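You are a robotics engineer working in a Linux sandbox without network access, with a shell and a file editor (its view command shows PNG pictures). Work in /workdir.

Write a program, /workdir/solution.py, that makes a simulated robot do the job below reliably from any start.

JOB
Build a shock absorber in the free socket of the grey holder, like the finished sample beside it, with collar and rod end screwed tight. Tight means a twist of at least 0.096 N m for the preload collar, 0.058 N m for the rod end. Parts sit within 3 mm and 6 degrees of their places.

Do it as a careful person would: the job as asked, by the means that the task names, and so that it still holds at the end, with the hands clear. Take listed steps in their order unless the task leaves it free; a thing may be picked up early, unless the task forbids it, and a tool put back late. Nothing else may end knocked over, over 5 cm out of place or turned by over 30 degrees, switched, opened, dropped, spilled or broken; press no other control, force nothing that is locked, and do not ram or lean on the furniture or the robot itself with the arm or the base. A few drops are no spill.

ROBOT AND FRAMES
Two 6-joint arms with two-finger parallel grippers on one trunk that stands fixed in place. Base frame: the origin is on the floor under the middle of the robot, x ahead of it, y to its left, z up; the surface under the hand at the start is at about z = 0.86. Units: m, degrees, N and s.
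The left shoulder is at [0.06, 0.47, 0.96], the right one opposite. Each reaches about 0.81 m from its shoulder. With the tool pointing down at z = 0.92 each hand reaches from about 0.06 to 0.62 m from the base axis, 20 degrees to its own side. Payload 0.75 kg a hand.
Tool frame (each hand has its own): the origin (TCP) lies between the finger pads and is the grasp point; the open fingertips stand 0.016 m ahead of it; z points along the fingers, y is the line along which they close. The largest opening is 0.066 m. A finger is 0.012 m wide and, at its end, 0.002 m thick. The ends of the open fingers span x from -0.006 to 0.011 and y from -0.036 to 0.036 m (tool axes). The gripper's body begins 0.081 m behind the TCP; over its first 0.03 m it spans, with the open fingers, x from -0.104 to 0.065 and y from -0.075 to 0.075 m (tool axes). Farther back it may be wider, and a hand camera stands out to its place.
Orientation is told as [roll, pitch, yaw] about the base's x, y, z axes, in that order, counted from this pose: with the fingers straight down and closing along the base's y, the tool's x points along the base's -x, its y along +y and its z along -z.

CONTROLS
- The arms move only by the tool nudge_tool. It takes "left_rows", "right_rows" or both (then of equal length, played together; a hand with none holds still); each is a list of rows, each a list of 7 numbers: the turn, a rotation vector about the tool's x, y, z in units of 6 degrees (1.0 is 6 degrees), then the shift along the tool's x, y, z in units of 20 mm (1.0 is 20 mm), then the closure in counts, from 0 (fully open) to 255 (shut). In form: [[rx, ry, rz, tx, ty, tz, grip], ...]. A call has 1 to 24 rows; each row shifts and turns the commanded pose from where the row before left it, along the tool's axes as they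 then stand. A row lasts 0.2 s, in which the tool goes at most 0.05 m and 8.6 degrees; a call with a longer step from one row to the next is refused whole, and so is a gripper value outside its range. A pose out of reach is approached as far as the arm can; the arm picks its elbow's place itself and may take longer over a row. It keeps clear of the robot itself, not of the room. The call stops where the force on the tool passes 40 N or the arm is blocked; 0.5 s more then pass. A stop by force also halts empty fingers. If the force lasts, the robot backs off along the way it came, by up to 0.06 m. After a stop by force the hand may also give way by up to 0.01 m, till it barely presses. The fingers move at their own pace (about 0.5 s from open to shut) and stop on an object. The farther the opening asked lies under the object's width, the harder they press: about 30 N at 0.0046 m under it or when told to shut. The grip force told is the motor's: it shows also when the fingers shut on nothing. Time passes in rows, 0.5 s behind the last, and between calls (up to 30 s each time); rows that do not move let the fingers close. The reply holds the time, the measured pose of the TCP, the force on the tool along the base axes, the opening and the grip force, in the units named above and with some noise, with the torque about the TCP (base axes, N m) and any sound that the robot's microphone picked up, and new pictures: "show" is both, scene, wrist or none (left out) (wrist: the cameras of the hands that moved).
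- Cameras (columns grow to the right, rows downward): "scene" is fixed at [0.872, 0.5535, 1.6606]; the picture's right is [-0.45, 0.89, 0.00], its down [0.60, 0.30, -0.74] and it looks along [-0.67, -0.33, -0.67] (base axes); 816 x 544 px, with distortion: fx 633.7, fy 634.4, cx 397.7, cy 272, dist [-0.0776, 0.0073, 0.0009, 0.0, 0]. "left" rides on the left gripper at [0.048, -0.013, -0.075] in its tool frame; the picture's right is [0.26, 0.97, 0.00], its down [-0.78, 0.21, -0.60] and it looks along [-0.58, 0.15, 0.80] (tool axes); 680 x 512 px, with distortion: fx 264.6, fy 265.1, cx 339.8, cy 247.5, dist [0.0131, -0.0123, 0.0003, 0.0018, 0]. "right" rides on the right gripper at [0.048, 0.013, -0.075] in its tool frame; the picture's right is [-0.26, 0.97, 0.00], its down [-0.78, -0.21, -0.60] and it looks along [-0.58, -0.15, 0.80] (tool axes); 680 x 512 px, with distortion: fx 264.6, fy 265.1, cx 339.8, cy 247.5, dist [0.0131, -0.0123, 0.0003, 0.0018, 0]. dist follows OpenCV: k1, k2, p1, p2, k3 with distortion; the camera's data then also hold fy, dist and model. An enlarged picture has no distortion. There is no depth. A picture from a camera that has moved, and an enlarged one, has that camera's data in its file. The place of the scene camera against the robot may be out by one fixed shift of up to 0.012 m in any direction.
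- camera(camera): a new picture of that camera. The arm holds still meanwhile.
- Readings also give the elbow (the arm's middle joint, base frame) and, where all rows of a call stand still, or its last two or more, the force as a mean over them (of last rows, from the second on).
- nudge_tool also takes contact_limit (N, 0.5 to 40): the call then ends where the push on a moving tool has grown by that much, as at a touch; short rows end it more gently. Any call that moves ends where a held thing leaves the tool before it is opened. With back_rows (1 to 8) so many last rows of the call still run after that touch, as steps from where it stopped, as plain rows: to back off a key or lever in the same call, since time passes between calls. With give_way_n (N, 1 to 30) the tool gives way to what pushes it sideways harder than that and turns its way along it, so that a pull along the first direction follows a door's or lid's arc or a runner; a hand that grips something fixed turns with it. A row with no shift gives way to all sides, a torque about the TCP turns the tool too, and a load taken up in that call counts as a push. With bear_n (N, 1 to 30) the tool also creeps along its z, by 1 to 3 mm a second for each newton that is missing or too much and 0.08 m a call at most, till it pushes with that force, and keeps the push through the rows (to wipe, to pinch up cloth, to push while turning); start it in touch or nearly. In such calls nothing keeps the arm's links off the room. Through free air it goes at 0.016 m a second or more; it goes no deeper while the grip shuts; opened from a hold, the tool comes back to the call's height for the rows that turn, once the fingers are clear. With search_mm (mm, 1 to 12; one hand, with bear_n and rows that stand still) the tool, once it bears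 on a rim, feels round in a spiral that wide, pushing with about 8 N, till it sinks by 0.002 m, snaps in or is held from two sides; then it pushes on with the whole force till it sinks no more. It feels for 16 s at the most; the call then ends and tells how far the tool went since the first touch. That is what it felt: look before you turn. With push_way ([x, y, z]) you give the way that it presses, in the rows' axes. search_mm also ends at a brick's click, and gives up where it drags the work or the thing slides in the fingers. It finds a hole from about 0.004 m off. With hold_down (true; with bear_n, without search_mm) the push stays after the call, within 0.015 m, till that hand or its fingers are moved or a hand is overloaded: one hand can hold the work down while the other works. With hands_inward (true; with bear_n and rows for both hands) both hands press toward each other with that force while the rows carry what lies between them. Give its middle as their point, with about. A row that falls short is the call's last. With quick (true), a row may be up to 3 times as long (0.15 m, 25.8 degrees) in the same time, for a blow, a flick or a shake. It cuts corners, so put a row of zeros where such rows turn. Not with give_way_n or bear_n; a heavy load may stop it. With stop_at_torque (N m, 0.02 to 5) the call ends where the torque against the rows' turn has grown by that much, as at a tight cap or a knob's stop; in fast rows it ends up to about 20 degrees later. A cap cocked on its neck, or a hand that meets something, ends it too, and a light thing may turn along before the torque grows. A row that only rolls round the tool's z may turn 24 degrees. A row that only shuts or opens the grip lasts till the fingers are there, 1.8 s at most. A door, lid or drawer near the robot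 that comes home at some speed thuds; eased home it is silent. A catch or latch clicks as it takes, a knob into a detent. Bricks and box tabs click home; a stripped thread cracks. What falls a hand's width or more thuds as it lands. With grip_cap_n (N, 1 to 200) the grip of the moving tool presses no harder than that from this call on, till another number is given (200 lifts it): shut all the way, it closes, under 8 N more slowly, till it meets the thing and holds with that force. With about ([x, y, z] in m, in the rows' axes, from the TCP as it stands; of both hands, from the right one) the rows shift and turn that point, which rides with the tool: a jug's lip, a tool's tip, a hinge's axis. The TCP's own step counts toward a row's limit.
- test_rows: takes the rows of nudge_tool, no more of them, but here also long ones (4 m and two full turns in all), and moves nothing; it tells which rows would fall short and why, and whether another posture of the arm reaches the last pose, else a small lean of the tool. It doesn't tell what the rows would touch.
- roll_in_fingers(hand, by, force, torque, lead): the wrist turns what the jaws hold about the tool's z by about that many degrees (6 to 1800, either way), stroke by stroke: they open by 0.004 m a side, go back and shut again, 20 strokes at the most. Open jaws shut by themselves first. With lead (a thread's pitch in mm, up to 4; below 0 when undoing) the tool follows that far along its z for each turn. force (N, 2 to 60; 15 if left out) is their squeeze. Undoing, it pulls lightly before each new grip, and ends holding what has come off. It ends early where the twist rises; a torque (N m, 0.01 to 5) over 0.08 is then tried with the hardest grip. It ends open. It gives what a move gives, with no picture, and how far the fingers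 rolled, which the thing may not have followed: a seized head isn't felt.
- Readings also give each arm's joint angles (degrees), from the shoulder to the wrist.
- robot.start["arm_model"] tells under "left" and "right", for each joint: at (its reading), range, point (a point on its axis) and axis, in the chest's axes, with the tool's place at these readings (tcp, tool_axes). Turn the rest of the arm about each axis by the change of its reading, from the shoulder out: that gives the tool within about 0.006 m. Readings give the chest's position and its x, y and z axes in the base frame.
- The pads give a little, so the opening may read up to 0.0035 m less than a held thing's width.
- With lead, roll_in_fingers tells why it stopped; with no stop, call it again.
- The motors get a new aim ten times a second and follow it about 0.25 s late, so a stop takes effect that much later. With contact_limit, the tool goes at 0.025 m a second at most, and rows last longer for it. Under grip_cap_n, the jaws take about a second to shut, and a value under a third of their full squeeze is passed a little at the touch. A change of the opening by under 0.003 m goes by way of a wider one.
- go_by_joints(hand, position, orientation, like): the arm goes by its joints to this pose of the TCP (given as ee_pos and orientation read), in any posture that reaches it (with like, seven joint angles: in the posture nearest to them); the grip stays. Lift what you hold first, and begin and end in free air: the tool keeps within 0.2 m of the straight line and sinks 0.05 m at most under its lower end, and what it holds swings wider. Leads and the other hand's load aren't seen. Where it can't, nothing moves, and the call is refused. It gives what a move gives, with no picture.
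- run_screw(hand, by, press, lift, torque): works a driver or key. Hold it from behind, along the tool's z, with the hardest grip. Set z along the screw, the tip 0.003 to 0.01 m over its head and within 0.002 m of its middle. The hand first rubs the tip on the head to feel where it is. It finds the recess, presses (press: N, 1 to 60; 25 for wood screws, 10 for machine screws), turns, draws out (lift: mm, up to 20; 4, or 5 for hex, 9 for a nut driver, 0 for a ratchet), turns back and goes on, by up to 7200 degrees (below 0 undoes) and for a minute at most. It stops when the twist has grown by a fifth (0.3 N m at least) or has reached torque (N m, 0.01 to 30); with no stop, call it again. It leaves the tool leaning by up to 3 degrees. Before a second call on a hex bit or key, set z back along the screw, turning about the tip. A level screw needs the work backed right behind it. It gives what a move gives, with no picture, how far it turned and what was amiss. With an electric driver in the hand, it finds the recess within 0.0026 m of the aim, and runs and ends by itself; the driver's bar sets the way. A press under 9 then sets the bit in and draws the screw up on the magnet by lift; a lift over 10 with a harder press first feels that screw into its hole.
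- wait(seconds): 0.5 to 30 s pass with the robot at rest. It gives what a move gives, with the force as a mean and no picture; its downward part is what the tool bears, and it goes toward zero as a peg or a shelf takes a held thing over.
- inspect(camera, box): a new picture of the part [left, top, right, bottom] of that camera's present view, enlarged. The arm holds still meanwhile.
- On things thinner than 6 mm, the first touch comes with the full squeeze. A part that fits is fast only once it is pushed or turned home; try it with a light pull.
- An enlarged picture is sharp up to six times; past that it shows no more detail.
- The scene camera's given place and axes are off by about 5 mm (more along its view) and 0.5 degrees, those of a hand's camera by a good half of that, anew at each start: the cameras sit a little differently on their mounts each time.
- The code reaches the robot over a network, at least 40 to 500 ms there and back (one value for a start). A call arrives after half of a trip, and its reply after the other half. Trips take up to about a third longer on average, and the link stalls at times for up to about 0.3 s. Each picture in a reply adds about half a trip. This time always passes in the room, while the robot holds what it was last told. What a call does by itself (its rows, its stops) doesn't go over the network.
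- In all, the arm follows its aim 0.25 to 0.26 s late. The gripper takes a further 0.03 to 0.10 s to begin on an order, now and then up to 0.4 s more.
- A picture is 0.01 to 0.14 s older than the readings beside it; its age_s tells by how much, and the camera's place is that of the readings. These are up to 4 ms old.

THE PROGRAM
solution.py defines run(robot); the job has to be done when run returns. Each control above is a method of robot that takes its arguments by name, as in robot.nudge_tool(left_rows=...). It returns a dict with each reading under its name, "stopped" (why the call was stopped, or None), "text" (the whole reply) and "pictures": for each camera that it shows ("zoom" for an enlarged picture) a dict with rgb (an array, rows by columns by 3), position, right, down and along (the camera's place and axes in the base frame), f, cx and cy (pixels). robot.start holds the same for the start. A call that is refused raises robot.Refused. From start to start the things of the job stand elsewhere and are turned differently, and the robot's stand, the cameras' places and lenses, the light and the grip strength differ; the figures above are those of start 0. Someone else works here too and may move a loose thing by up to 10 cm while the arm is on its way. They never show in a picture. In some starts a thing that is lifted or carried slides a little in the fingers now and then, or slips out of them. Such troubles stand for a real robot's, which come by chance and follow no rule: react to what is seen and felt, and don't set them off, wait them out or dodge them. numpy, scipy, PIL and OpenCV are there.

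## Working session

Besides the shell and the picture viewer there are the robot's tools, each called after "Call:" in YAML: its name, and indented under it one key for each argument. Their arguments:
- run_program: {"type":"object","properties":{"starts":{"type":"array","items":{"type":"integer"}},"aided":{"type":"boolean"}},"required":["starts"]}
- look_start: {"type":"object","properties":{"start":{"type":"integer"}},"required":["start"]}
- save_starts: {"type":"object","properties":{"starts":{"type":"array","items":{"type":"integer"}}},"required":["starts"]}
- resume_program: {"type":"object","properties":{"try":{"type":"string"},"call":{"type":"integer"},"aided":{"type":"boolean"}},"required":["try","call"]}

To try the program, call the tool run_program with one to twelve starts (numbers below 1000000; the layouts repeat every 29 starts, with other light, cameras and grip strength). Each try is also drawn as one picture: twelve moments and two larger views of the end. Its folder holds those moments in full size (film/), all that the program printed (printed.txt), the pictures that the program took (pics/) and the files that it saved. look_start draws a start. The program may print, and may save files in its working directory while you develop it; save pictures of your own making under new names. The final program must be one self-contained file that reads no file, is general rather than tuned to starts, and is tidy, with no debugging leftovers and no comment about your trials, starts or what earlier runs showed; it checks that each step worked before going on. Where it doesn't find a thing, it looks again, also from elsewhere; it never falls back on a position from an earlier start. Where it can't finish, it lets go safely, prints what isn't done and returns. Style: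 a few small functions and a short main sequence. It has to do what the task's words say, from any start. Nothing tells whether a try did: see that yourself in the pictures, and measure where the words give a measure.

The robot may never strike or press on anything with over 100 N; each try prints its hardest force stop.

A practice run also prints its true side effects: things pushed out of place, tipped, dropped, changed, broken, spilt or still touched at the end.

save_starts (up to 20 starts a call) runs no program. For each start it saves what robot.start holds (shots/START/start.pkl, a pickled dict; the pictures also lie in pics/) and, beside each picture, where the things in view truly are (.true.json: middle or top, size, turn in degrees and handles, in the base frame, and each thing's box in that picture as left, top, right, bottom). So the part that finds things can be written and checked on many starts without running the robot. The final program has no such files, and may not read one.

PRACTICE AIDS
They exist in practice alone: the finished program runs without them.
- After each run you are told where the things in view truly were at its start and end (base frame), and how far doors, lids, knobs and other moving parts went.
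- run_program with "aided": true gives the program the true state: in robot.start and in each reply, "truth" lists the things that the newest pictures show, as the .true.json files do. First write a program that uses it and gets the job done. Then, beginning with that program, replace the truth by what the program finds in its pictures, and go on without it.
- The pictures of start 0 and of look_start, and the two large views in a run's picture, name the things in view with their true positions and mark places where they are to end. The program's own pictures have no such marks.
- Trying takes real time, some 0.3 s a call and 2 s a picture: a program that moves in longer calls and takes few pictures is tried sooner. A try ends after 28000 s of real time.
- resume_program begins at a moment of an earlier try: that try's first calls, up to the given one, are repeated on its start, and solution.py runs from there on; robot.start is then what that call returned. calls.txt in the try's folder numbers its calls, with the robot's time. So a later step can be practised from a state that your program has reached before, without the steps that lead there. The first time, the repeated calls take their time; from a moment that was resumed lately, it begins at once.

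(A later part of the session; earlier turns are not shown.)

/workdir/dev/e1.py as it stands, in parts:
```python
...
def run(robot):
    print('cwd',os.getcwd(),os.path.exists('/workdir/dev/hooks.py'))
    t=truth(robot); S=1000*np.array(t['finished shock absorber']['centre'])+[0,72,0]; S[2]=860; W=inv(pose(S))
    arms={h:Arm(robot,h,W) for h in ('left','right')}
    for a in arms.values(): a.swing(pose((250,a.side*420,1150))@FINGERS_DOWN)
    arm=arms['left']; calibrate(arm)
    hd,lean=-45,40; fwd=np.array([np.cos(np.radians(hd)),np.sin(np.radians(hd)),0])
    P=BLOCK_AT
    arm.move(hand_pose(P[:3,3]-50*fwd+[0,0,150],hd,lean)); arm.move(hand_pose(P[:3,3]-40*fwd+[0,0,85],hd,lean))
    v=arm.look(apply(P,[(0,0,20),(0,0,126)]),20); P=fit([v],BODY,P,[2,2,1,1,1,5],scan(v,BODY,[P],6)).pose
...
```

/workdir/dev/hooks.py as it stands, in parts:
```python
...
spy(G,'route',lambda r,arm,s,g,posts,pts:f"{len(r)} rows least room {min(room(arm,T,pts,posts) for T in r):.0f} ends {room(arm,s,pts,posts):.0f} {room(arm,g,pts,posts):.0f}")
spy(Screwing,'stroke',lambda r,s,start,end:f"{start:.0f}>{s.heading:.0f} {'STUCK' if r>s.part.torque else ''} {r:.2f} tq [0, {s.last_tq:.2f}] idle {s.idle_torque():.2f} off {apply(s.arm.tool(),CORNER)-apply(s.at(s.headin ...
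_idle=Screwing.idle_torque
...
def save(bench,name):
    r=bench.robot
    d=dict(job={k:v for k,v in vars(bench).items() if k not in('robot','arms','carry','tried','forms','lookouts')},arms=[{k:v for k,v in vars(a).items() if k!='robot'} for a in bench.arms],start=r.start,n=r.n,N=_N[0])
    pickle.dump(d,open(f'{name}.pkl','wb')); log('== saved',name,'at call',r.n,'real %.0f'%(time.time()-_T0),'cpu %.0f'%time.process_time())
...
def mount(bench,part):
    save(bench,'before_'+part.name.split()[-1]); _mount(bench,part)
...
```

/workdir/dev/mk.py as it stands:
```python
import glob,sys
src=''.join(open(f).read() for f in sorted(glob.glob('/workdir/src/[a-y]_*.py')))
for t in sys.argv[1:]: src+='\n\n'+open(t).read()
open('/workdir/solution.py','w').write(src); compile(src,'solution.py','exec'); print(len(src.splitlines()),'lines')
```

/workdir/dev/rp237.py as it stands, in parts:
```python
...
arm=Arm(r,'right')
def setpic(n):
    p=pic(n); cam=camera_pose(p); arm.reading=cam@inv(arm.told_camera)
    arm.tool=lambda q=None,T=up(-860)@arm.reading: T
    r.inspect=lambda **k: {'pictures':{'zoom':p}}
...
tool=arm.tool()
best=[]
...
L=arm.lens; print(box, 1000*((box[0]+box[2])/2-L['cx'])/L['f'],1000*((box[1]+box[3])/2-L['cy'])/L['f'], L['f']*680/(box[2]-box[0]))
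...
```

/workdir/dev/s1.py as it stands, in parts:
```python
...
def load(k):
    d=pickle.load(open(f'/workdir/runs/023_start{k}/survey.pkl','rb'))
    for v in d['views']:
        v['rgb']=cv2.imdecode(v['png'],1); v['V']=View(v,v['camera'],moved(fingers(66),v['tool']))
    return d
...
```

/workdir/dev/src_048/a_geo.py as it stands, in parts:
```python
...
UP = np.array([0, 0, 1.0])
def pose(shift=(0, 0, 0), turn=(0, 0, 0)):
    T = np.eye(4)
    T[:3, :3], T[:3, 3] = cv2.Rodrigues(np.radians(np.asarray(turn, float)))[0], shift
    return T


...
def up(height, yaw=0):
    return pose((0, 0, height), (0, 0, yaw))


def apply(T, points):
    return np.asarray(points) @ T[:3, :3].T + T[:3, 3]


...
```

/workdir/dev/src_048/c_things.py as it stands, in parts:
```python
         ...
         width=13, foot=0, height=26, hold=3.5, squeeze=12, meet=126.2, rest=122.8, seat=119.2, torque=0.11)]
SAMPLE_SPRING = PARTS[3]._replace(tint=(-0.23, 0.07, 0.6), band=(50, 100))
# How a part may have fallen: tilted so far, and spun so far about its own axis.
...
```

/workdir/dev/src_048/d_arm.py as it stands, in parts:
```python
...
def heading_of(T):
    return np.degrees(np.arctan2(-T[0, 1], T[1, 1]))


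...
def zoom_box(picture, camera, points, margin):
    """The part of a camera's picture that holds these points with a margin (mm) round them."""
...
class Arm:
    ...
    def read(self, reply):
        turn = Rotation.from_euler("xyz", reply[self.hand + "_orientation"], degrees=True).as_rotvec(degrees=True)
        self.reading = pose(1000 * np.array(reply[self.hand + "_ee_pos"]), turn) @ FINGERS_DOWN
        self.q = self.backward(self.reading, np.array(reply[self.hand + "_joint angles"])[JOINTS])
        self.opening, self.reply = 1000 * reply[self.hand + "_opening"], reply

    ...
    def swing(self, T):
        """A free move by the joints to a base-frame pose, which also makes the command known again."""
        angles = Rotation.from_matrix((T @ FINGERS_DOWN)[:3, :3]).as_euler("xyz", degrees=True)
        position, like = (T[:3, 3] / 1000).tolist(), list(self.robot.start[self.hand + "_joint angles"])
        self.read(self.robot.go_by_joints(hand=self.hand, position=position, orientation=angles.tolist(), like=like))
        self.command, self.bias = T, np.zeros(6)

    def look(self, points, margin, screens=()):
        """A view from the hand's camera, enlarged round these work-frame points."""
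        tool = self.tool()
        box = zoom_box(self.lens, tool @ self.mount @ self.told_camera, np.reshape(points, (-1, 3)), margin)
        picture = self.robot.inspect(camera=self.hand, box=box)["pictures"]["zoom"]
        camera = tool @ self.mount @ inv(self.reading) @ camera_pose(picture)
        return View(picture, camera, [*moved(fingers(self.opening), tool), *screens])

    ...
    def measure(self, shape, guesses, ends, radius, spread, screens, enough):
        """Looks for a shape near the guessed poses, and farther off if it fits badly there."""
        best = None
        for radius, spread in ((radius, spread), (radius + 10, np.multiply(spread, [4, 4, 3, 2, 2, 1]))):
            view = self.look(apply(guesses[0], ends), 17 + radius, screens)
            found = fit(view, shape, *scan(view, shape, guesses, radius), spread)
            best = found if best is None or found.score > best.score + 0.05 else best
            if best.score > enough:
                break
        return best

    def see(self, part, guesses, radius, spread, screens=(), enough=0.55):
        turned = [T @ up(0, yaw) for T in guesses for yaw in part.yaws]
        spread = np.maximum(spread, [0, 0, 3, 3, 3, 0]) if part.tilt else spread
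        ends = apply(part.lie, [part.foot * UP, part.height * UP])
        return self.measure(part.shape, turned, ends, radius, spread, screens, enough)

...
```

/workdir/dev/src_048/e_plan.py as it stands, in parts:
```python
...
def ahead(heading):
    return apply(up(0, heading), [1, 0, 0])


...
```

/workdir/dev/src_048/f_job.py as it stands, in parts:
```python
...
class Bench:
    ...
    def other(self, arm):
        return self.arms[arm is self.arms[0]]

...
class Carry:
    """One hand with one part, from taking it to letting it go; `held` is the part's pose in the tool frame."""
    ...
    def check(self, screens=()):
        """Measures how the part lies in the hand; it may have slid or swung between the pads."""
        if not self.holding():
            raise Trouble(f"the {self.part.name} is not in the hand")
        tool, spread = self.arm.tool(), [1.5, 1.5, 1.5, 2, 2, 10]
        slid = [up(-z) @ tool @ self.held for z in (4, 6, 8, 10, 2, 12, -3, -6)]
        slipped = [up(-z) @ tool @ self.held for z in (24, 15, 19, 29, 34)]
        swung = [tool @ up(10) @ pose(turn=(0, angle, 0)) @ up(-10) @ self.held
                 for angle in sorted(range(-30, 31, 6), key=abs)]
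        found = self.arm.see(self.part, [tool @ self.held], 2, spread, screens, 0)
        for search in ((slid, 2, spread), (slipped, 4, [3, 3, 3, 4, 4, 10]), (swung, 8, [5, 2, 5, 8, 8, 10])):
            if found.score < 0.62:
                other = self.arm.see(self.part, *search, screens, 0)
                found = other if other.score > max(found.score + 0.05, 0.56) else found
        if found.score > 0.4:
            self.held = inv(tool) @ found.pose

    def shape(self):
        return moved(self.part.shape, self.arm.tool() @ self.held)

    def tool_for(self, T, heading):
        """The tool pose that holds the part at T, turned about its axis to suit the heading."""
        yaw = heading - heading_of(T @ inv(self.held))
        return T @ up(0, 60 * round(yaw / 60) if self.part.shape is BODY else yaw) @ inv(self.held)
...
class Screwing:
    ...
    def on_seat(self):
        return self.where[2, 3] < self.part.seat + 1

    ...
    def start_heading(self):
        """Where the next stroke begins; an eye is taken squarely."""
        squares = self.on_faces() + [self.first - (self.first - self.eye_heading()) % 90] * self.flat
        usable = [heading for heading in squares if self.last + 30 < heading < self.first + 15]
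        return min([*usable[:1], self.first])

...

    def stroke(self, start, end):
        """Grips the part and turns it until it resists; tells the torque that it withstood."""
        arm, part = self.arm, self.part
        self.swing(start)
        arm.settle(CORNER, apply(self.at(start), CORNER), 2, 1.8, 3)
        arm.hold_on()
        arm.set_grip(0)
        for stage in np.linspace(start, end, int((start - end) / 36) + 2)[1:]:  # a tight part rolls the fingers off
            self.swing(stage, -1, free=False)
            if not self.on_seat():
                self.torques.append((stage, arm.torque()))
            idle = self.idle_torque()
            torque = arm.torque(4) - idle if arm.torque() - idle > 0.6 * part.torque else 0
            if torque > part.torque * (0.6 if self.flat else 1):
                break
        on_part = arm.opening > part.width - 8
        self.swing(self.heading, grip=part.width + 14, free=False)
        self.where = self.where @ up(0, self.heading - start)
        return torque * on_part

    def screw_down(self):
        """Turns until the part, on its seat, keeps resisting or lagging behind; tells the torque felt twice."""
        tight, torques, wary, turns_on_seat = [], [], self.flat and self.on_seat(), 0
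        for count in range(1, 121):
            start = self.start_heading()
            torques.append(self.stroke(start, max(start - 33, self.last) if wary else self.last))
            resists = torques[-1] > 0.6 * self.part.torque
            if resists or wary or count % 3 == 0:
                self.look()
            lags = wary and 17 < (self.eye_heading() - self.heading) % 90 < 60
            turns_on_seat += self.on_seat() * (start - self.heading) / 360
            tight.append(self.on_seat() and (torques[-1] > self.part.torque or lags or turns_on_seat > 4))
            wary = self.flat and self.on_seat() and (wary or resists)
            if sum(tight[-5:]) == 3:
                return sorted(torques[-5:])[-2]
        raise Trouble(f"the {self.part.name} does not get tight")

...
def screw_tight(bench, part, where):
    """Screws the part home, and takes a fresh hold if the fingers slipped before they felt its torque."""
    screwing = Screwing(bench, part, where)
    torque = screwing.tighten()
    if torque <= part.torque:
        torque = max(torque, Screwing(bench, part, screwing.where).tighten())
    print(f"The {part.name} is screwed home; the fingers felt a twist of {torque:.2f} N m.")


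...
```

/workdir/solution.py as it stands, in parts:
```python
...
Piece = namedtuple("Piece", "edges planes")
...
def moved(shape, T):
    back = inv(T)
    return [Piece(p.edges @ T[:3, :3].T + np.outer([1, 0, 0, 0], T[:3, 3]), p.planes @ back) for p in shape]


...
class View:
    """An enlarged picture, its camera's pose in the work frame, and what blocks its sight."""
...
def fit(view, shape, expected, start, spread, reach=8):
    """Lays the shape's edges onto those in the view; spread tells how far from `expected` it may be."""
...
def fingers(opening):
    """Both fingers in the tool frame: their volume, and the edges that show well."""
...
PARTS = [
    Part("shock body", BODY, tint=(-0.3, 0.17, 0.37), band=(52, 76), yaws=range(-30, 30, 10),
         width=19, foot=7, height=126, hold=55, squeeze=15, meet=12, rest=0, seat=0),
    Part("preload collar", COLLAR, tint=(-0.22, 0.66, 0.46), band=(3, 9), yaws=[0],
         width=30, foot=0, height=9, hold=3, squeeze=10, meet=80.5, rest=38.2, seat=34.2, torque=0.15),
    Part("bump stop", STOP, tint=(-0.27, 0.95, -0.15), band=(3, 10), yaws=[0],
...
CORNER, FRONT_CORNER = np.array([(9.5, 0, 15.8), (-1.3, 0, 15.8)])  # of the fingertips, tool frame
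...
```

```bash
cd /workdir; sed -i '/^print(.----.)/,$d' dev/rp237.py; sed -i '/^for n in (433,434,436,440/,$d' dev/rp237.py; cat > dev/rp237b.py <<'E'
exec(open('dev/rp237.py').read())
import cv2
setpic(433); tool=arm.tool(); L=arm.lens
def boxof(held):
    box=zoom_box(arm.lens,tool@arm.mount@arm.told_camera,apply(tool@held,[0*UP,26*UP]),19)
    return np.array([1000*((box[0]+box[2])/2-L['cx'])/L['f'],1000*((box[1]+box[3])/2-L['cy'])/L['f'], L['f']*680/(box[2]-box[0])])
cam=(tool@arm.mount@arm.told_camera)[:3,3]
print('true hold pt in tool',apply(held,3.5*UP))
for dz in (-1,0,1,2):
  for dx in (-3,-2,-1,0,1):
    h=inv(tool)@pose(dz*UP+dx*ahead(heading_of(tool)))@tool@held; h[1,3]-=apply(h,3.5*UP)[1]
    print(dz,dx,boxof(h),end=' ')
    for op in (11.5,12,12.5):
        arm.opening=op; out=[]
        for n,k in ((433,0),(434,1),(440,0),(441,1)):
            setpic(n); t=arm.tool()
            g=[t@h] if k==0 else [up(-z)@t@h for z in (4,6,8,10,2,12,-3,-6)]
            out.append(arm.see(part,g,2,[1.5,1.5,1.5,2,2,10],(),-1).score)
        print('|',op,' '.join(f'{s:.2f}' for s in out),end=' ')
    print(); setpic(433)
E
time python3 dev/rp237b.py | tail -21
```

```text
true hold pt in tool [ 9.3 -0.1 15. ]
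-1 -3 [ -40.8 -162.5  731.4] | 11.5 0.27 0.65 0.32 0.75 | 12 0.45 0.76 0.55 0.79 | 12.5 0.48 0.81 0.56 0.84 
-1 -2 [ -38.9 -155.   740.4] | 11.5 0.66 0.70 0.72 0.73 | 12 0.76 0.75 0.79 0.79 | 12.5 0.79 0.79 0.84 0.84 
-1 -1 [ -35.1 -149.3  746.6] | 11.5 0.67 0.70 0.68 0.73 | 12 0.76 0.70 0.78 0.75 | 12.5 0.80 0.81 0.84 0.82 
-1 0 [ -31.4 -145.5  752.8] | 11.5 0.63 0.71 0.65 0.73 | 12 0.74 0.78 0.78 0.75 | 12.5 0.80 0.81 0.81 0.82 
-1 1 [ -31.4 -139.8  759.2] | 11.5 0.58 0.62 0.65 0.52 | 12 0.71 0.28 0.77 0.64 | 12.5 0.80 0.80 0.81 0.78 
0 -3 [ -38.9 -151.2  728.5] | 11.5 0.67 0.64 0.69 0.67 | 12 0.72 0.71 0.80 0.74 | 12.5 0.78 0.82 0.84 0.83 
0 -2 [ -37.  -145.5  731.4] | 11.5 0.68 0.70 0.69 0.73 | 12 0.75 0.73 0.80 0.75 | 12.5 0.77 0.80 0.84 0.84 
0 -1 [ -35.1 -139.8  740.4] | 11.5 0.66 0.65 0.68 0.67 | 12 0.79 0.75 0.79 0.75 | 12.5 0.78 0.79 0.84 0.82 
0 0 [ -31.4 -136.1  746.6] | 11.5 0.67 0.00 0.72 0.66 | 12 0.76 0.24 0.79 0.76 | 12.5 0.80 0.81 0.82 0.83 
0 1 [ -29.5 -130.4  756. ] | 11.5 0.59 0.00 0.65 0.51 | 12 0.73 0.26 0.77 0.77 | 12.5 0.79 0.29 0.81 0.84 
1 -3 [ -38.9 -141.7  722.6] | 11.5 0.66 0.68 0.72 0.66 | 12 0.72 0.75 0.79 0.70 | 12.5 0.77 0.79 0.82 0.72 
1 -2 [ -35.1 -136.1  728.5] | 11.5 0.67 0.69 0.69 0.73 | 12 0.72 0.78 0.80 0.80 | 12.5 0.77 0.80 0.84 0.83 
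1 -1 [ -33.3 -130.4  737.4] | 11.5 0.68 0.00 0.72 0.68 | 12 0.75 0.28 0.80 0.77 | 12.5 0.77 0.84 0.84 0.83 
1 0 [ -29.5 -126.6  743.5] | 11.5 0.62 0.00 0.68 0.71 | 12 0.77 0.26 0.74 0.77 | 12.5 0.78 0.84 0.84 0.83 
1 1 [ -27.6 -120.9  752.8] | 11.5 0.60 0.00 0.72 0.52 | 12 0.75 0.26 0.78 0.76 | 12.5 0.80 0.34 0.82 0.83 
2 -3 [ -37.  -132.3  719.7] | 11.5 0.66 0.71 0.67 0.72 | 12 0.72 0.75 0.78 0.80 | 12.5 0.84 0.82 0.82 0.82 
2 -2 [ -33.3 -124.7  725.5] | 11.5 0.66 0.00 0.72 0.67 | 12 0.72 0.31 0.78 0.77 | 12.5 0.78 0.81 0.82 0.83 
2 -1 [ -31.4 -120.9  734.4] | 11.5 0.67 0.00 0.72 0.73 | 12 0.72 0.28 0.74 0.77 | 12.5 0.77 0.81 0.84 0.83 
2 0 [ -29.5 -115.3  737.4] | 11.5 0.67 0.00 0.72 0.66 | 12 0.75 0.28 0.80 0.74 | 12.5 0.77 0.32 0.84 0.83 
2 1 [ -25.7 -109.6  743.5] | 11.5 0.18 0.00 0.72 0.53 | 12 0.29 0.24 0.78 0.77 | 12.5 0.30 0.35 0.74 0.83 
real	0m32.683s
user	0m30.833s
sys	0m1.732s
```

```bash
cd /workdir; for s in 229 234; do echo == $s; cat runs/048_start$s/printed.txt; python3 - <<E
s=''
for l in open('runs/048_start$s/calls.txt'):
    n,t,_,k=l.split()
    s+={'nudge_tool':'n','inspect':'i','wait':'W','go_by_joints':'G'}[k]
    if int(n)%50==0: s+=f'[{n}:{float(t):.0f}]'
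print(s)
E
done; grep -n "stroke\|^look\|torque" runs/046_start205/log.txt | tail -32 | cut -c1-170; grep -n "stroke\|^look\|torque" runs/044_start200/log.txt | sed -n 28,62p | cut -c1-170
```

```text
== 229
The preload collar is screwed home; the fingers felt a twist of 0.00 N m.
The rod end is screwed home; the fingers felt a twist of 0.11 N m.
The shock absorber is built.
GGniGniniiiiGniinGninininininGnininininGniiiiiiiin[50:76]Gnininnnnnnniniinniinnnnnnnninninininnnnniniinniin[100:131]nnnnnnnnnnnnnnnninniiniiinniiniiniinnnnnnnnnnnnnnn[150:194]nnnniinnnnnnnnnnnnnnnnnniinnnnnnnnnnnnnnnnnniinnnn[200:288]nnnnnnnnnnnnnniinnnnnnnnnnWWWWnWWWWniinnnWWWWnnnii[250:370]nnnnnnnnnWWWWnnnnnnWWWWnnniinnnWWWWniinnnWWWWnnnnn[300:452]nWWWWnnniinnnWWWWnnnnnnWWWWnnnnnnWWWWnnniinnnnnnnn[350:534]nWWWWnnnnnnWWWWnnniinnnWWWWnnWWWWnnnniiinniiniinii[400:603]nnnnWWWWniinnnnnnnnnnnnniinnnnnnnnnnnnnnnWWWWnnnii[450:685]nnnnnnnnnnWWWWnnnnnnWWWWnniinnnnnnnnnnnnnnnnnniinn[500:778]nnnnnnnnnnnnnnnniinnnnnnnnnnnnnnnininnnnniniinniin[550:862]nnnnnnnnnninniinininnnnniniinniinnnnnnnnnnnnnnnnnn[600:914]nninniinininnnnnniniinniinnnnnnnninniinnnnnnninnii[650:964]nGnininnnnnnniniinniinnnnninniinGniiinniiniiniinnn[700:1031]nnnnnnnnnnnnnnnnnnniinnnnnnnnnnnnnnnnnniinnnnnnnnn[750:1118]nnnnnnnnWWWWniinnnnnnnnnnnnnnnnnniinnnnnnnnnnnnnnn[800:1204]nnWWWWniinnnnnnnnnnnWWWWnnnnnnniinnnnnnnnnnnnnnnnn[850:1287]niinnnnnnnnnnnnnnnnnniinnnnnnnnnWWWWnWWWWniinnnWWW[900:1362]WniinnnWWWWniinnnWWWWniinnnnWWWWniinnnG
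== 234
The preload collar is screwed home; the fingers felt a twist of 0.17 N m.
The rod end is screwed home; the fingers felt a twist of 0.02 N m.
The shock absorber is built.
GGniGniniiinininininGninininininGniiiiiiiinGnininn[50:72]nnniniinniinnnnnnnnnnnninninininnnnniniinniinnnnnn[100:127]nnnnnnnnnnnninniiniiinniiniiniinnnnnnnnnnnnnnnnnni[150:192]innnnnnnnnnnnnnnnnniinnnnnnnnnnnnnnnnnniinnnnnnnnn[200:289]nnnnnnnnniinnnnnnnnnnnWWWWniinnnWWWWnWWWWniinnnWWW[250:368]WniinnnininnnnniniinniinnnnnnnnnninniinGnininnnnni[300:430]ninnnnnnnnnnnnnGnininnnnnniniinniinnnnnnnnnnnnnnnn[350:490]ninniinininnnnniniinniinnnnnnnnninniinGnininnnnnni[400:550]niinniinnnnnnnnninniinGniiinniiniiniinnnnnnnnnnnnn[450:616]nnnnnniinnnnnnnnnnnnnnnnnniinnnnnnnnnnnnnnnnnniinn[500:705]nnnnnnnnnnnnnnnniinnnnnnnnnnnnnnnnnniinnnnnnnnnnnn[550:795]nnnnnniinnnnnnnnnnnnnnnnnniinnnnnnnnnnnnnnnnnniinn[600:883]nnnWWWWniinnnWWWWniinnnWWWWniinnnWWWWniinnnWWWWnii[650:941]nnnniinnnniinnnniinnniiinniiniiniinnnnnniinnnnnWWW[700:998]WniinnnnWWWWniinnnG
409:stroke -5>-95  0.00 tq [0, 0.04] idle -0.02 off [1.1 0.8 0.8]
413:look h -95 z 121.5 lag -1 axis [-1.4  0.9 -0.5] tilt 0.4
414:stroke -6>-95  0.00 tq [0, -0.05] idle -0.02 off [ 0.9  1.4 -0.9]
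415:stroke -5>-95  0.00 tq [0, -0.05] idle -0.03 off [ 0.4  1.1 -1.2]
416:stroke -5>-95  0.00 tq [0, -0.10] idle -0.04 off [-0.2  0.8  0. ]
420:look h -95 z 120.3 lag -1 axis [-1.3  1.1 -0.4] tilt 0.4
421:stroke -6>-95  0.00 tq [0, -0.07] idle -0.04 off [ 0.3 -0.   0.3]
422:stroke -5>-95  0.00 tq [0, -0.06] idle -0.04 off [0.2 0.8 1.8]
423:stroke -5>-95  0.00 tq [0, -0.08] idle -0.04 off [0.8 1.3 0.5]
427:look h -95 z 120.5 lag -1 axis [-1.1  1.2 -0.3] tilt 0.4
428:stroke -6>-95  0.00 tq [0, 0.01] idle -0.04 off [-0.1 -0.3 -0.9]
429:stroke -5>-95  0.00 tq [0, -0.06] idle -0.04 off [ 0.5  1.5 -0.6]
430:stroke -5>-95  0.00 tq [0, -0.03] idle -0.04 off [-0.2 -0.2  1.4]
434:look h -95 z 119.3 lag -1 axis [-1.5  0.9 -0.4] tilt 0.5
435:stroke -6>-95  0.00 tq [0, -0.02] idle -0.04 off [-0.5  1.  -0.2]
436:stroke -5>-95  0.00 tq [0, -0.07] idle -0.04 off [ 0.6  1.7 -0.5]
437:stroke -5>-95  0.00 tq [0, -0.04] idle -0.04 off [ 0.7  0.5 -1.3]
441:look h -95 z 119.3 lag 1 axis [-1.4  0.7 -0.7] tilt 0.5
442:stroke -4>-95  0.00 tq [0, 0.02] idle -0.04 off [ 0.8  0.3 -0.9]
443:torque mean -0.00 open 6.1 grip 29.3
444:torque mean 0.08 open 6.1 grip 28.8
445:stroke -5>-65 STUCK 0.12 tq [0, 0.10] idle -0.03 off [2.2 0.9 1. ]
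449:look h -65 z 119.4 lag 3 axis [-1.1  1.3 -0.6] tilt 0.7
450:torque mean 0.01 open 6.1 grip 29.6
451:stroke -62>-95  0.05 tq [0, 0.19] idle -0.04 off [-2.2  1.5  0. ]
455:look h -95 z 119.4 lag 1 axis [-1.4  0.8 -0.8] tilt 0.5
456:torque mean 0.12 open 12.2 grip 29.5
457:stroke -3>-36 STUCK 0.16 tq [0, 0.19] idle -0.04 off [1.9 0.2 3.8]
461:look h -36 z 118.7 lag 7 axis [-1.3  1.5 -0.6] tilt 0.6
462:torque mean 0.14 open 12.5 grip 29.4
463:stroke -30>-63 STUCK 0.17 tq [0, 0.24] idle -0.03 off [2.  1.5 1.1]
468:look h -63 z 118.7 lag 12 axis [-1.1  1.3 -0.9] tilt 0.8
231:torque mean 0.13 open 28.6 grip 32.8
232:stroke -5>-40 STUCK 0.16 tq [0, 0.17] idle -0.03 off [ 2.  -2.  -0.2]
236:look h -40 z 34.1 lag 41 axis [-0.   0.6  1.3] tilt 0.7
237:torque mean 0.16 open 28.3 grip 33.5
238:stroke -5>-40 STUCK 0.18 tq [0, 0.17] idle -0.03 off [ 3.2 -0.3  1.1]
242:look h -40 z 34.3 lag 40 axis [-0.4  0.9  1.2] tilt 0.8
366:plan_strokes left (35, np.int64(0), np.int64(-105))
375:look h -52 z 124.0 lag 10 axis [-1.3  1.8 -0.1] tilt 0.9
379:look h -105 z 122.9 lag 62 axis [-2.   2.9  0.1] tilt 1.0
383:look h -52 z 123.4 lag 7 axis [-1.4  2.5 -0.1] tilt 1.3
387:look h 0 z 122.2 lag 50 axis [-1.1  2.4  0.2] tilt 1.0
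388:stroke -40>-105  0.00 tq [0, -0.02] idle 0.02 off [-0.1 -0.   4.6]
389:stroke -15>-105  0.00 tq [0, -0.12] idle 0.00 off [ 1.8  0.7 -0.9]
390:stroke -15>-105  0.00 tq [0, -0.01] idle -0.01 off [ 0.1 -0.5 -0.2]
394:look h -105 z 123.2 lag -0 axis [-1.6  2.5  0.2] tilt 1.0
395:stroke -15>-105  0.00 tq [0, -0.09] idle -0.01 off [ 0.8 -0.9 -1.1]
396:stroke -15>-105  0.00 tq [0, -0.00] idle -0.01 off [-0.  -0.2 -0.3]
397:stroke -15>-105  0.00 tq [0, -0.06] idle -0.01 off [ 0.5  1.8 -0.9]
401:look h -105 z 122.0 lag 1 axis [-1.8  2.5  0.1] tilt 1.0
402:stroke -14>-105  0.00 tq [0, -0.10] idle -0.02 off [1.1 1.3 2.7]
403:stroke -15>-105  0.00 tq [0, -0.08] idle -0.04 off [-0.2  0.4  3.8]
404:stroke -15>-105  0.00 tq [0, -0.07] idle -0.04 off [0.8 0.3 1.4]
408:look h -105 z 121.8 lag -0 axis [-1.5  2.6  0.2] tilt 0.8
409:stroke -15>-105  0.00 tq [0, -0.11] idle -0.04 off [-0.7  1.1  0. ]
410:stroke -15>-105  0.00 tq [0, -0.01] idle -0.04 off [ 0.9 -0.8 -0.9]
411:stroke -15>-105  0.00 tq [0, -0.11] idle -0.04 off [-0.2  2.5 -3.4]
415:look h -105 z 120.6 lag -0 axis [-1.2  2.4  0.6] tilt 0.6
416:stroke -15>-105  0.00 tq [0, -0.10] idle -0.05 off [-0.3 -0.1  1.2]
417:stroke -15>-105  0.00 tq [0, -0.10] idle -0.04 off [-1.7  1.1 -0.6]
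418:stroke -15>-105  0.00 tq [0, -0.06] idle -0.05 off [-0.1 -0.3 -0.3]
422:look h -105 z 120.8 lag -0 axis [-1.7  2.8  0.4] tilt 0.7
423:stroke -15>-105  0.00 tq [0, -0.10] idle -0.04 off [ 0.   1.4 -0.1]
424:stroke -15>-105  0.00 tq [0, -0.08] idle -0.05 off [-0.9  1.1 -7.9]
425:stroke -15>-105  0.00 tq [0, -0.10] idle -0.06 off [-1.8  1.8  1.3]
429:look h -105 z 119.6 lag 0 axis [-1.7  2.6  0.6] tilt 0.5
```

```bash
cd /workdir; ls runs/048_start234/pics | grep png | sort -n | tail -44 | tr '\n' ' '; a=$(ls runs/048_start234/pics | grep png | sort -n | tail -40 | head -1 | cut -d_ -f1); python3 - <<E
import glob,os,json
from PIL import Image, ImageDraw
fs=sorted((int(os.path.basename(f).split('_')[0]),f) for f in glob.glob('runs/048_start234/pics/*_zoom.png'))[-42:]
import numpy as np
sel=[]
for n,f in fs:
    d=json.load(open(f[:-3]+'json'))
    if d['f']>600: sel.append((n,f,d))
sel=sel[-20:]
W,H=340,256;c=4
im=Image.new('RGB',(W*c,H*((len(sel)+c-1)//c)))
for i,(n,f,d) in enumerate(sel):
    t=Image.open(f).convert('RGB').resize((W,H)); r=d['right']; ImageDraw.Draw(t).text((4,4),f"{n} h {np.degrees(np.arctan2(-r[0],r[1])):.0f} y {d['position'][1]:.2f}",fill=(255,0,0)); im.paste(t,(W*(i%c),H*(i//c)))
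im.save('/tmp/m.png')
E
```

```text
528_zoom.png 548_zoom.png 549_zoom.png 569_zoom.png 570_zoom.png 590_zoom.png 591_zoom.png 610_zoom.png 611_zoom.png 631_zoom.png 632_zoom.png 652_zoom.png 653_zoom.png 664_zoom.png 665_zoom.png 675_zoom.png 676_zoom.png 685_zoom.png 686_zoom.png 695_zoom.png 696_zoom.png 705_zoom.png 706_zoom.png 712_zoom.png 713_zoom.png 718_zoom.png 719_zoom.png 724_zoom.png 725_zoom.png 729_zoom.png 730_zoom.png 731_zoom.png 734_zoom.png 735_zoom.png 737_zoom.png 738_zoom.png 740_zoom.png 741_zoom.png 748_zoom.png 749_zoom.png 761_zoom.png 762_zoom.png 772_zoom.png 773_zoom.png 
```

View /tmp/m.png

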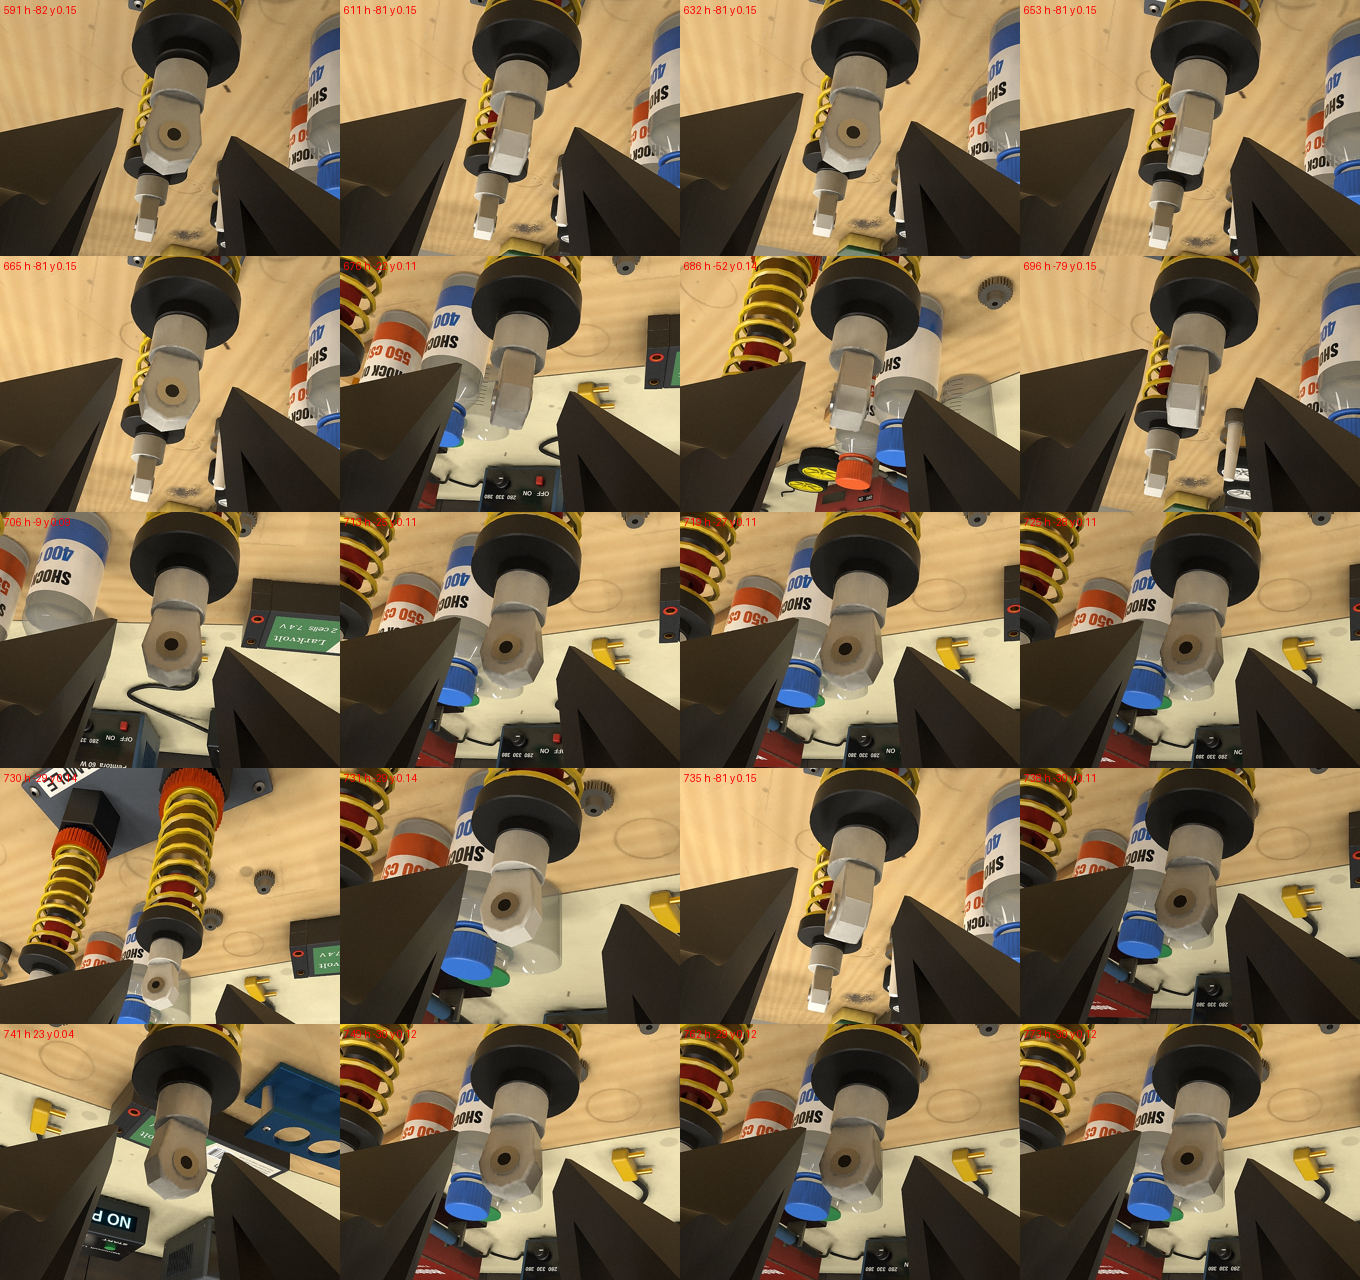

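```bash
cd /workdir; nproc; cat > dev/give.py <<'E'
import sys,glob,pickle,types,re,numpy as np,cv2
sys.path.insert(0,'/workdir')
import solution as S
from solution import *
from multiprocessing import Pool
m=types.ModuleType('devtypes'); sys.modules['devtypes']=m; m.Piece=Piece
np.set_printoptions(precision=2,suppress=True,linewidth=200)
NF=len(fingers(10))
def one(f):
    d=pickle.load(open(f,'rb')); v=d['views'][0]; shape=getattr(S,d['label']); part=[p for p in PARTS if p.shape is shape][0]
    pic=dict(rgb=cv2.imdecode(v['png'],1),f=v['f'],cx=v['cx'],cy=v['cy']); out=[]
    for give in (0,1,1.5,2):
        view=View(pic,v['camera'],[*moved(fingers(v['opening']+give),v['tool']),*[Piece(*p) for p in v['screens'][NF:]]])
        r=fit(view,shape,d['expected'],d['start'],d['spread']); out.append((r.score,*(r.pose-d['pose'])[:3,3]))
    held=inv(v['tool'])@d['pose']; z=apply(inv(held),CORNER)[2]
    return d['label'],np.array(out),(d['score'],apply(held,z*UP)[1],z-part.hold,norm(apply(inv(held),CORNER)[:2]))
fs=[]
for lg in sorted(glob.glob('runs/04[46]_start*/log.txt')):
    for l in open(lg):
        k=re.match(r'\s+fit(\d+) check (\w+) ([\d.]+)',l)
        if k and float(k[3])>0.55: fs.append(lg[:-7]+f'fit{k[1]}.pkl')
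with Pool(8) as p: R=p.map(one,fs)
for lab in ('BODY','COLLAR','STOP','SPRING','CUP','ROD_END'):
    a=np.array([r[1] for r in R if r[0]==lab]); b=np.array([r[2] for r in R if r[0]==lab])
    print(lab,len(a),'score med',np.median(a[:,:,0],0),'min',a[:,:,0].min(0),'shift p50',np.median(norm(a[:,:,1:],axis=2),0),'max',norm(a[:,:,1:],axis=2).max(0))
    print('    y',np.percentile(b[:,1],[0,5,50,95,100]),'z-hold',np.percentile(b[:,2],[0,5,50,95,100]),'radial',np.percentile(b[:,3],[0,50,100]))
E
time python3 dev/give.py
```

```text
2
BODY 101 score med [0.77 0.77 0.77 0.77] min [0.58 0.58 0.58 0.58] shift p50 [0. 0. 0. 0.] max [0.   0.48 0.48 0.48]
    y [-0.7  -0.48  0.09  0.68  0.86] z-hold [-3.33 -2.29 -1.06  0.09 14.99] radial [1.49 3.61 5.83]
COLLAR 98 score med [0.76 0.76 0.76 0.76] min [0.58 0.56 0.58 0.58] shift p50 [0.   0.02 0.02 0.02] max [0.   0.94 0.4  0.4 ]
    y [-0.72 -0.34  0.18  0.66  0.97] z-hold [-3.67 -3.01 -1.18  3.6   5.28] radial [0.06 0.7  2.28]
STOP 96 score med [0.89 0.89 0.89 0.89] min [0.81 0.81 0.81 0.81] shift p50 [0.   0.01 0.01 0.01] max [0.   0.03 0.09 0.09]
    y [-0.65 -0.46  0.12  0.67  0.96] z-hold [-4.24 -3.76 -1.93  0.62  2.09] radial [0.1  0.8  2.82]
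SPRING 110 score med [0.7 0.7 0.7 0.7] min [0.56 0.56 0.56 0.56] shift p50 [0. 0. 0. 0.] max [0.   0.02 0.02 0.02]
    y [-1.51 -0.67  0.07  0.75  1.17] z-hold [-5.47 -4.6  -1.47  2.93  4.12] radial [2.46 3.81 5.99]
CUP 96 score med [0.84 0.84 0.83 0.83] min [0.67 0.68 0.68 0.68] shift p50 [0. 0. 0. 0.] max [0.   0.06 0.06 0.06]
    y [-0.53 -0.43  0.09  0.71  0.91] z-hold [-3.51 -3.12 -1.22  0.12  0.71] radial [0.19 0.8  3.14]
ROD_END 98 score med [0.85 0.84 0.83 0.83] min [0.56 0.62 0.62 0.62] shift p50 [0.   0.06 0.06 0.06] max [0.   0.53 0.89 0.53]
    y [-0.8  -0.56 -0.06  0.55  0.76] z-hold [-3.37 -3.23 -1.28  0.36  0.92] radial [0.25 1.05 3.66]
real	0m40.833s
user	1m13.882s
sys	0m3.344s
```

```bash
cd /workdir; python3 - <<'E'
def sub(path, a, b):
    s=open(path).read(); assert s.count(a)==1,(path,a,s.count(a)); open(path,'w').write(s.replace(a,b))
d='src/d_arm.py'; f='src/f_job.py'; c='src/c_things.py'
sub(d,"""        return View(picture, camera, [*moved(fingers(self.opening), tool), *screens])""",
"""        give = 1.2 * (self.grip == 0)  # shut fingers read narrower than what they hold
        return View(picture, camera, [*moved(fingers(self.opening + give), tool), *screens])""")
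sub(d,"if best.score > enough:","if best.score >= enough:")
sub(f,"""                other = self.arm.see(self.part, *search, screens, 0)
                found = other if other.score > max(found.score + 0.05, 0.56) else found
        if found.score > 0.4:
            self.held = inv(tool) @ found.pose
""","""                other = self.arm.see(self.part, *search, screens, 0)
                if other.score > max(found.score + 0.05, 0.56) and self.between_pads(inv(tool) @ other.pose):
                    found = other
        if found.score > 0.4:
            self.held = inv(tool) @ found.pose

    def between_pads(self, held):
        \"\"\"Tells whether the fingers could hold the part at this pose in the tool frame.\"\"\"
        height = apply(inv(held), CORNER)[2]
        return height < self.part.height + 2 and abs(apply(held, height * UP)[1]) < 3
""")
sub(f,'''    def stroke(self, start, end):
        """Grips the part and turns it until it resists; tells the torque that it withstood."""
        arm, part = self.arm, self.part
        self.swing(start)''','''    def stroke(self, start, wary):
        """Grips the part and turns it until it resists, or a short way if wary; tells the torque that it withstood."""
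        arm, part, torque = self.arm, self.part, 0
        end, stride = (max(start - 33, self.last), 18) if wary else (self.last, 36)
        self.swing(start)''')
sub(f,"int((start - end) / 36) + 2)[1:]:  # a tight part rolls the fingers off","int((start - end) / stride) + 2)[1:]:  # a tight part rolls the pads off")
sub(f,"""            torque = arm.torque(4) - idle if arm.torque() - idle > 0.6 * part.torque else 0
            if torque > part.torque * (0.6 if self.flat else 1):
                break
""","""            if arm.torque() - idle > 0.6 * part.torque:
                torque = max(torque, arm.torque(4) - idle)
            if torque > part.torque * (0.6 if self.flat else 1) and not wary:
                break
""")
sub(f,"""        tight, torques, wary, turns_on_seat = [], [], self.flat and self.on_seat(), 0
        for count in range(1, 121):
            start = self.start_heading()
            torques.append(self.stroke(start, max(start - 33, self.last) if wary else self.last))
            resists = torques[-1] > 0.6 * self.part.torque
""","""        tight, felt, wary, turns_on_seat = [], [], self.flat and self.on_seat(), 0
        for count in range(1, 121):
            start = self.start_heading()
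            torque = self.stroke(start, wary)
            resists = torque > 0.6 * self.part.torque
""")
sub(f,"""            tight.append(self.on_seat() and (torques[-1] > self.part.torque or lags or turns_on_seat > 4))""",
"""            felt.append(self.on_seat() * torque)
            tight.append(self.on_seat() and (torque > self.part.torque or lags or turns_on_seat > 4))""")
sub(f,"return sorted(torques[-5:])[-2]","return sorted(felt)[-2]")
sub(f,"""    print(f"The {part.name} is screwed home; the fingers felt a twist of {torque:.2f} N m.")""",
"""    verdict = "is tight" if torque >= TIGHT[part.name] else "sits home but may not be tight"
    print(f"The {part.name} {verdict}: the fingers felt a twist of {torque:.3f} N m.")""")
sub(c,"""SAMPLE_SPRING = ""","""TIGHT = {"preload collar": 0.096, "rod end": 0.058}
SAMPLE_SPRING = """)
sub('dev/hooks.py',"lambda r,s,start,end:","lambda r,s,start,end:")
E
python3 dev/mk.py; awk 'length>120' solution.py; python3 -m pyflakes solution.py 2>&1 | head; cat > dev/rp237c.py <<'E'
exec(open('dev/rp237.py').read())
class B: pass
b=B(); b.forms={part.name:part}; b.places={part.name:None}
class Wy: pass
w=Wy(); w.arm=arm
for op in (10,10.5,11,11.5):
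  for dz,dx in ((1,-1),(2,1)):
    setpic(433); tool=arm.tool()
    c=Carry(b,part,w); h=inv(tool)@pose(dz*UP+dx*ahead(heading_of(tool)))@tool@held; h[1,3]-=apply(h,3.5*UP)[1]; c.held=h
    arm.opening=op; arm.grip=0; out=[]
    for n in (437,442,449,466):
        setpic(n); c.check(); out.append(str((arm.tool()@c.held-arm.tool()@held)[:3,3]))
    print(op,dz,dx,*out)
E
python3 dev/rp237c.py | tail -8
```

```text
1297 lines
python3.13: No module named pyflakes
10 1 -1 [-0.8 -0.5  1. ] [-0.7 -0.6  0.9] [-0.6 -0.7  0.9] [-0.7 -0.7  0.9]
10 2 1 [0.8 0.6 2. ] [-0.6 -0.5  0.7] [-0.6 -0.7  0.8] [-0.7 -0.7  0.9]
10.5 1 -1 [-1.5 -0.7  1.5] [-0.8 -0.7  0.9] [-0.7 -0.7  0.9] [-0.7 -0.7  0.9]
10.5 2 1 [0.8 0.6 2. ] [-0.6 -0.5  0.7] [-0.6 -0.7  0.8] [-0.7 -0.7  0.9]
11 1 -1 [-1.6 -0.7  1.5] [-0.8 -0.7  1. ] [-0.6 -0.7  0.9] [-0.7 -0.7  0.9]
11 2 1 [0.8 0.6 2. ] [-0.5 -0.5  0.6] [-0.5 -0.6  0.8] [-0.7 -0.7  0.9]
11.5 1 -1 [-1.  -0.4  1.1] [-0.8 -0.7  1. ] [-0.6 -0.7  0.9] [-0.6 -0.7  0.8]
11.5 2 1 [0.8 0.6 2. ] [-0.8 -0.6  0.9] [-1.2 -0.9  1.2] [-1.  -0.8  1.1]
```

```bash
cd /workdir; python3 dev/mk.py dev/hooks.py; timeout 300 python3 dev/mock.py 3 2>&1 | tail -8; python3 dev/mk.py; grep -c "pickle\|open(" solution.py; md5sum solution.py; cp solution.py dev/final_049.py; rm -rf dev/src_049; cp -r src dev/src_049; python3 -c "import solution"; diff dev/final_048.py solution.py | grep -c '^[<>]'
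```

```text
1399 lines
The preload collar is tight: the fingers felt a twist of 0.280 N m.
The rod end sits home but may not be tight: the fingers felt a twist of 0.000 N m.
The shock absorber is built.
calls 462 robot time 554 cpu 18
1297 lines
0
e0fd3818ff5d0f24f7a6baa3255b789e  solution.py
42
```

```bash
cd /workdir; grep -n -i "torque\|moment\|seated" dev/mock.py | cut -c1-260; grep -n "stroke\|^look" log.txt /tmp/log.txt dev/log.txt dev/mock*/log.txt 2>/dev/null | tail -14 | cut -c1-170; grep -n "chdir" dev/mock.py
```

```text
30:        s.turned=s.turned+1 if r[6]==255 else s.turned; s.o[h+'_moment']=[0,0,.3*(s.turned%16>12)]
4:os.makedirs(f'/tmp/mock_start{k}',exist_ok=True); os.chdir(f'/tmp/mock_start{k}')
```

```bash
cd /workdir; sed -n 18,60p dev/mock.py | cut -c1-240; grep -n "stroke\|^look\|^torque" /tmp/mock_start3/log.txt | tail -24 | cut -c1-150
```

```text
    def __init__(s):
        s.start=S; s.o={k:v for k,v in S.items() if k!='pictures'}; s.o['stopped']=None; s.o['text']=''; s.a={h:Arm(s,h) for h in('left','right')}; s.cmd={h:a.command for h,a in s.a.items()}; s.calls=0; s.turned=0
    def put(s,h,stopped=None):
        a=s.a[h]; q=a.backward(s.cmd[h],a.q); assert np.abs(a.forward(q)[0]-s.cmd[h]).max()<3,('out of reach',h,s.cmd[h]); q=q-a.sag(q); q=a.true=np.clip(getattr(a,'true',q),q-STICK,q+STICK); a.q=q; T=a.forward(q)[0]; a.reading=T
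        j=np.zeros(7); j[JOINTS]=q; s.o.update({h+'_ee_pos':list(T[:3,3]/1000),h+'_orientation':list(Rotation.from_matrix((T@FINGERS_DOWN)[:3,:3]).as_euler('xyz',degrees=True)),h+'_joint angles':list(j),'stopped':stopped}); s.calls+=1
        return dict(s.o)
    def nudge_tool(s,left_rows=None,right_rows=None,**o):
        h='left' if left_rows else 'right'; rows=np.array(left_rows or right_rows); assert 1<=len(rows)<=24 and np.isfinite(rows).all()
        for r in rows:
            assert norm(r[:3])*6<=8.6 and norm(r[3:6])*20<=50 and 0<=r[6]<=255,r
            s.cmd[h]=s.cmd[h]@pose(r[3:6]*20,r[:3]*6); s.put(h); s.calls-=1
        s.o[h+'_opening']=max(.0659*(1-r[6]/255),getattr(s,'width',.024)); s.o['t']+=.2*len(rows)+.7
        s.turned=s.turned+1 if r[6]==255 else s.turned; s.o[h+'_moment']=[0,0,.3*(s.turned%16>12)]
        return s.put(h)
    def go_by_joints(s,hand,position,orientation,**o):
        s.cmd[hand]=pose(1000*np.array(position),Rotation.from_euler('xyz',orientation,degrees=True).as_rotvec(degrees=True))@FINGERS_DOWN; return s.put(hand)
    def inspect(s,camera,box):
        p=dict(S['pictures'][camera]); assert box[2]>box[0] and box[3]>box[1]
        if camera!='scene':
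            T=s.a[camera].reading@s.a[camera].told_camera; p.update(position=T[:3,3]/1000,right=T[:3,0],down=T[:3,1],along=T[:3,2])
        s.calls+=1; return dict(s.o,pictures={'zoom':p},truth=S['truth'])
    def camera(s,camera): return dict(s.o,pictures={camera:s.inspect(camera,[0,0,1,1])['pictures']['zoom']})
    def wait(s,seconds): return dict(s.o)
r=R(); t=time.time()
try: G['run'](r)
finally: print('calls',r.calls,'robot time %.0f'%r.o['t'],'cpu %.0f'%(time.time()-t))
351:plan_strokes left (35, np.int64(-5), np.int64(-105))
360:look h -55 z 119.2 lag 55 axis [0. 0. 0.] tilt 0.0
364:look h -105 z 119.2 lag 15 axis [0. 0. 0.] tilt 0.0
368:look h -55 z 119.2 lag 55 axis [0. 0. 0.] tilt 0.0
372:look h -5 z 119.2 lag 5 axis [0. 0. 0.] tilt 0.0
373:stroke -5>-38  0.00 tq [0, -0.00] idle 0.02 off [-0.  0.  0.]
377:look h -38 z 119.2 lag 38 axis [0. 0. 0.] tilt 0.0
378:stroke -5>-38  0.00 tq [0, -0.00] idle 0.02 off [-0.  0.  0.]
382:look h -38 z 119.2 lag 38 axis [0. 0. 0.] tilt 0.0
383:stroke -5>-38  0.00 tq [0, -0.00] idle 0.02 off [-0.  0.  0.]
387:look h -38 z 119.2 lag 38 axis [0. 0. 0.] tilt 0.0
388:plan_strokes left (35, np.int64(-5), np.int64(-105))
396:look h -55 z 119.2 lag 55 axis [0. 0. 0.] tilt 0.0
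400:look h -105 z 119.2 lag 15 axis [0. 0. 0.] tilt 0.0
404:look h -55 z 119.2 lag 55 axis [0. 0. 0.] tilt 0.0
408:look h -5 z 119.2 lag 5 axis [0. 0. 0.] tilt 0.0
409:stroke -5>-38  0.00 tq [0, -0.00] idle 0.02 off [0.  0.1 0. ]
413:look h -38 z 119.2 lag 38 axis [0. 0. 0.] tilt 0.0
414:torque mean 0.30 open 24.0 grip 0.0
415:torque mean 0.30 open 24.0 grip 0.0
416:stroke -5>-38 STUCK 0.28 tq [0, 0.30] idle 0.02 off [-0.  0.  0.]
420:look h -38 z 119.2 lag 38 axis [0. 0. 0.] tilt 0.0
421:stroke -5>-38  0.00 tq [0, -0.00] idle 0.02 off [-0.  0.  0.]
425:look h -38 z 119.2 lag 38 axis [0. 0. 0.] tilt 0.0
```

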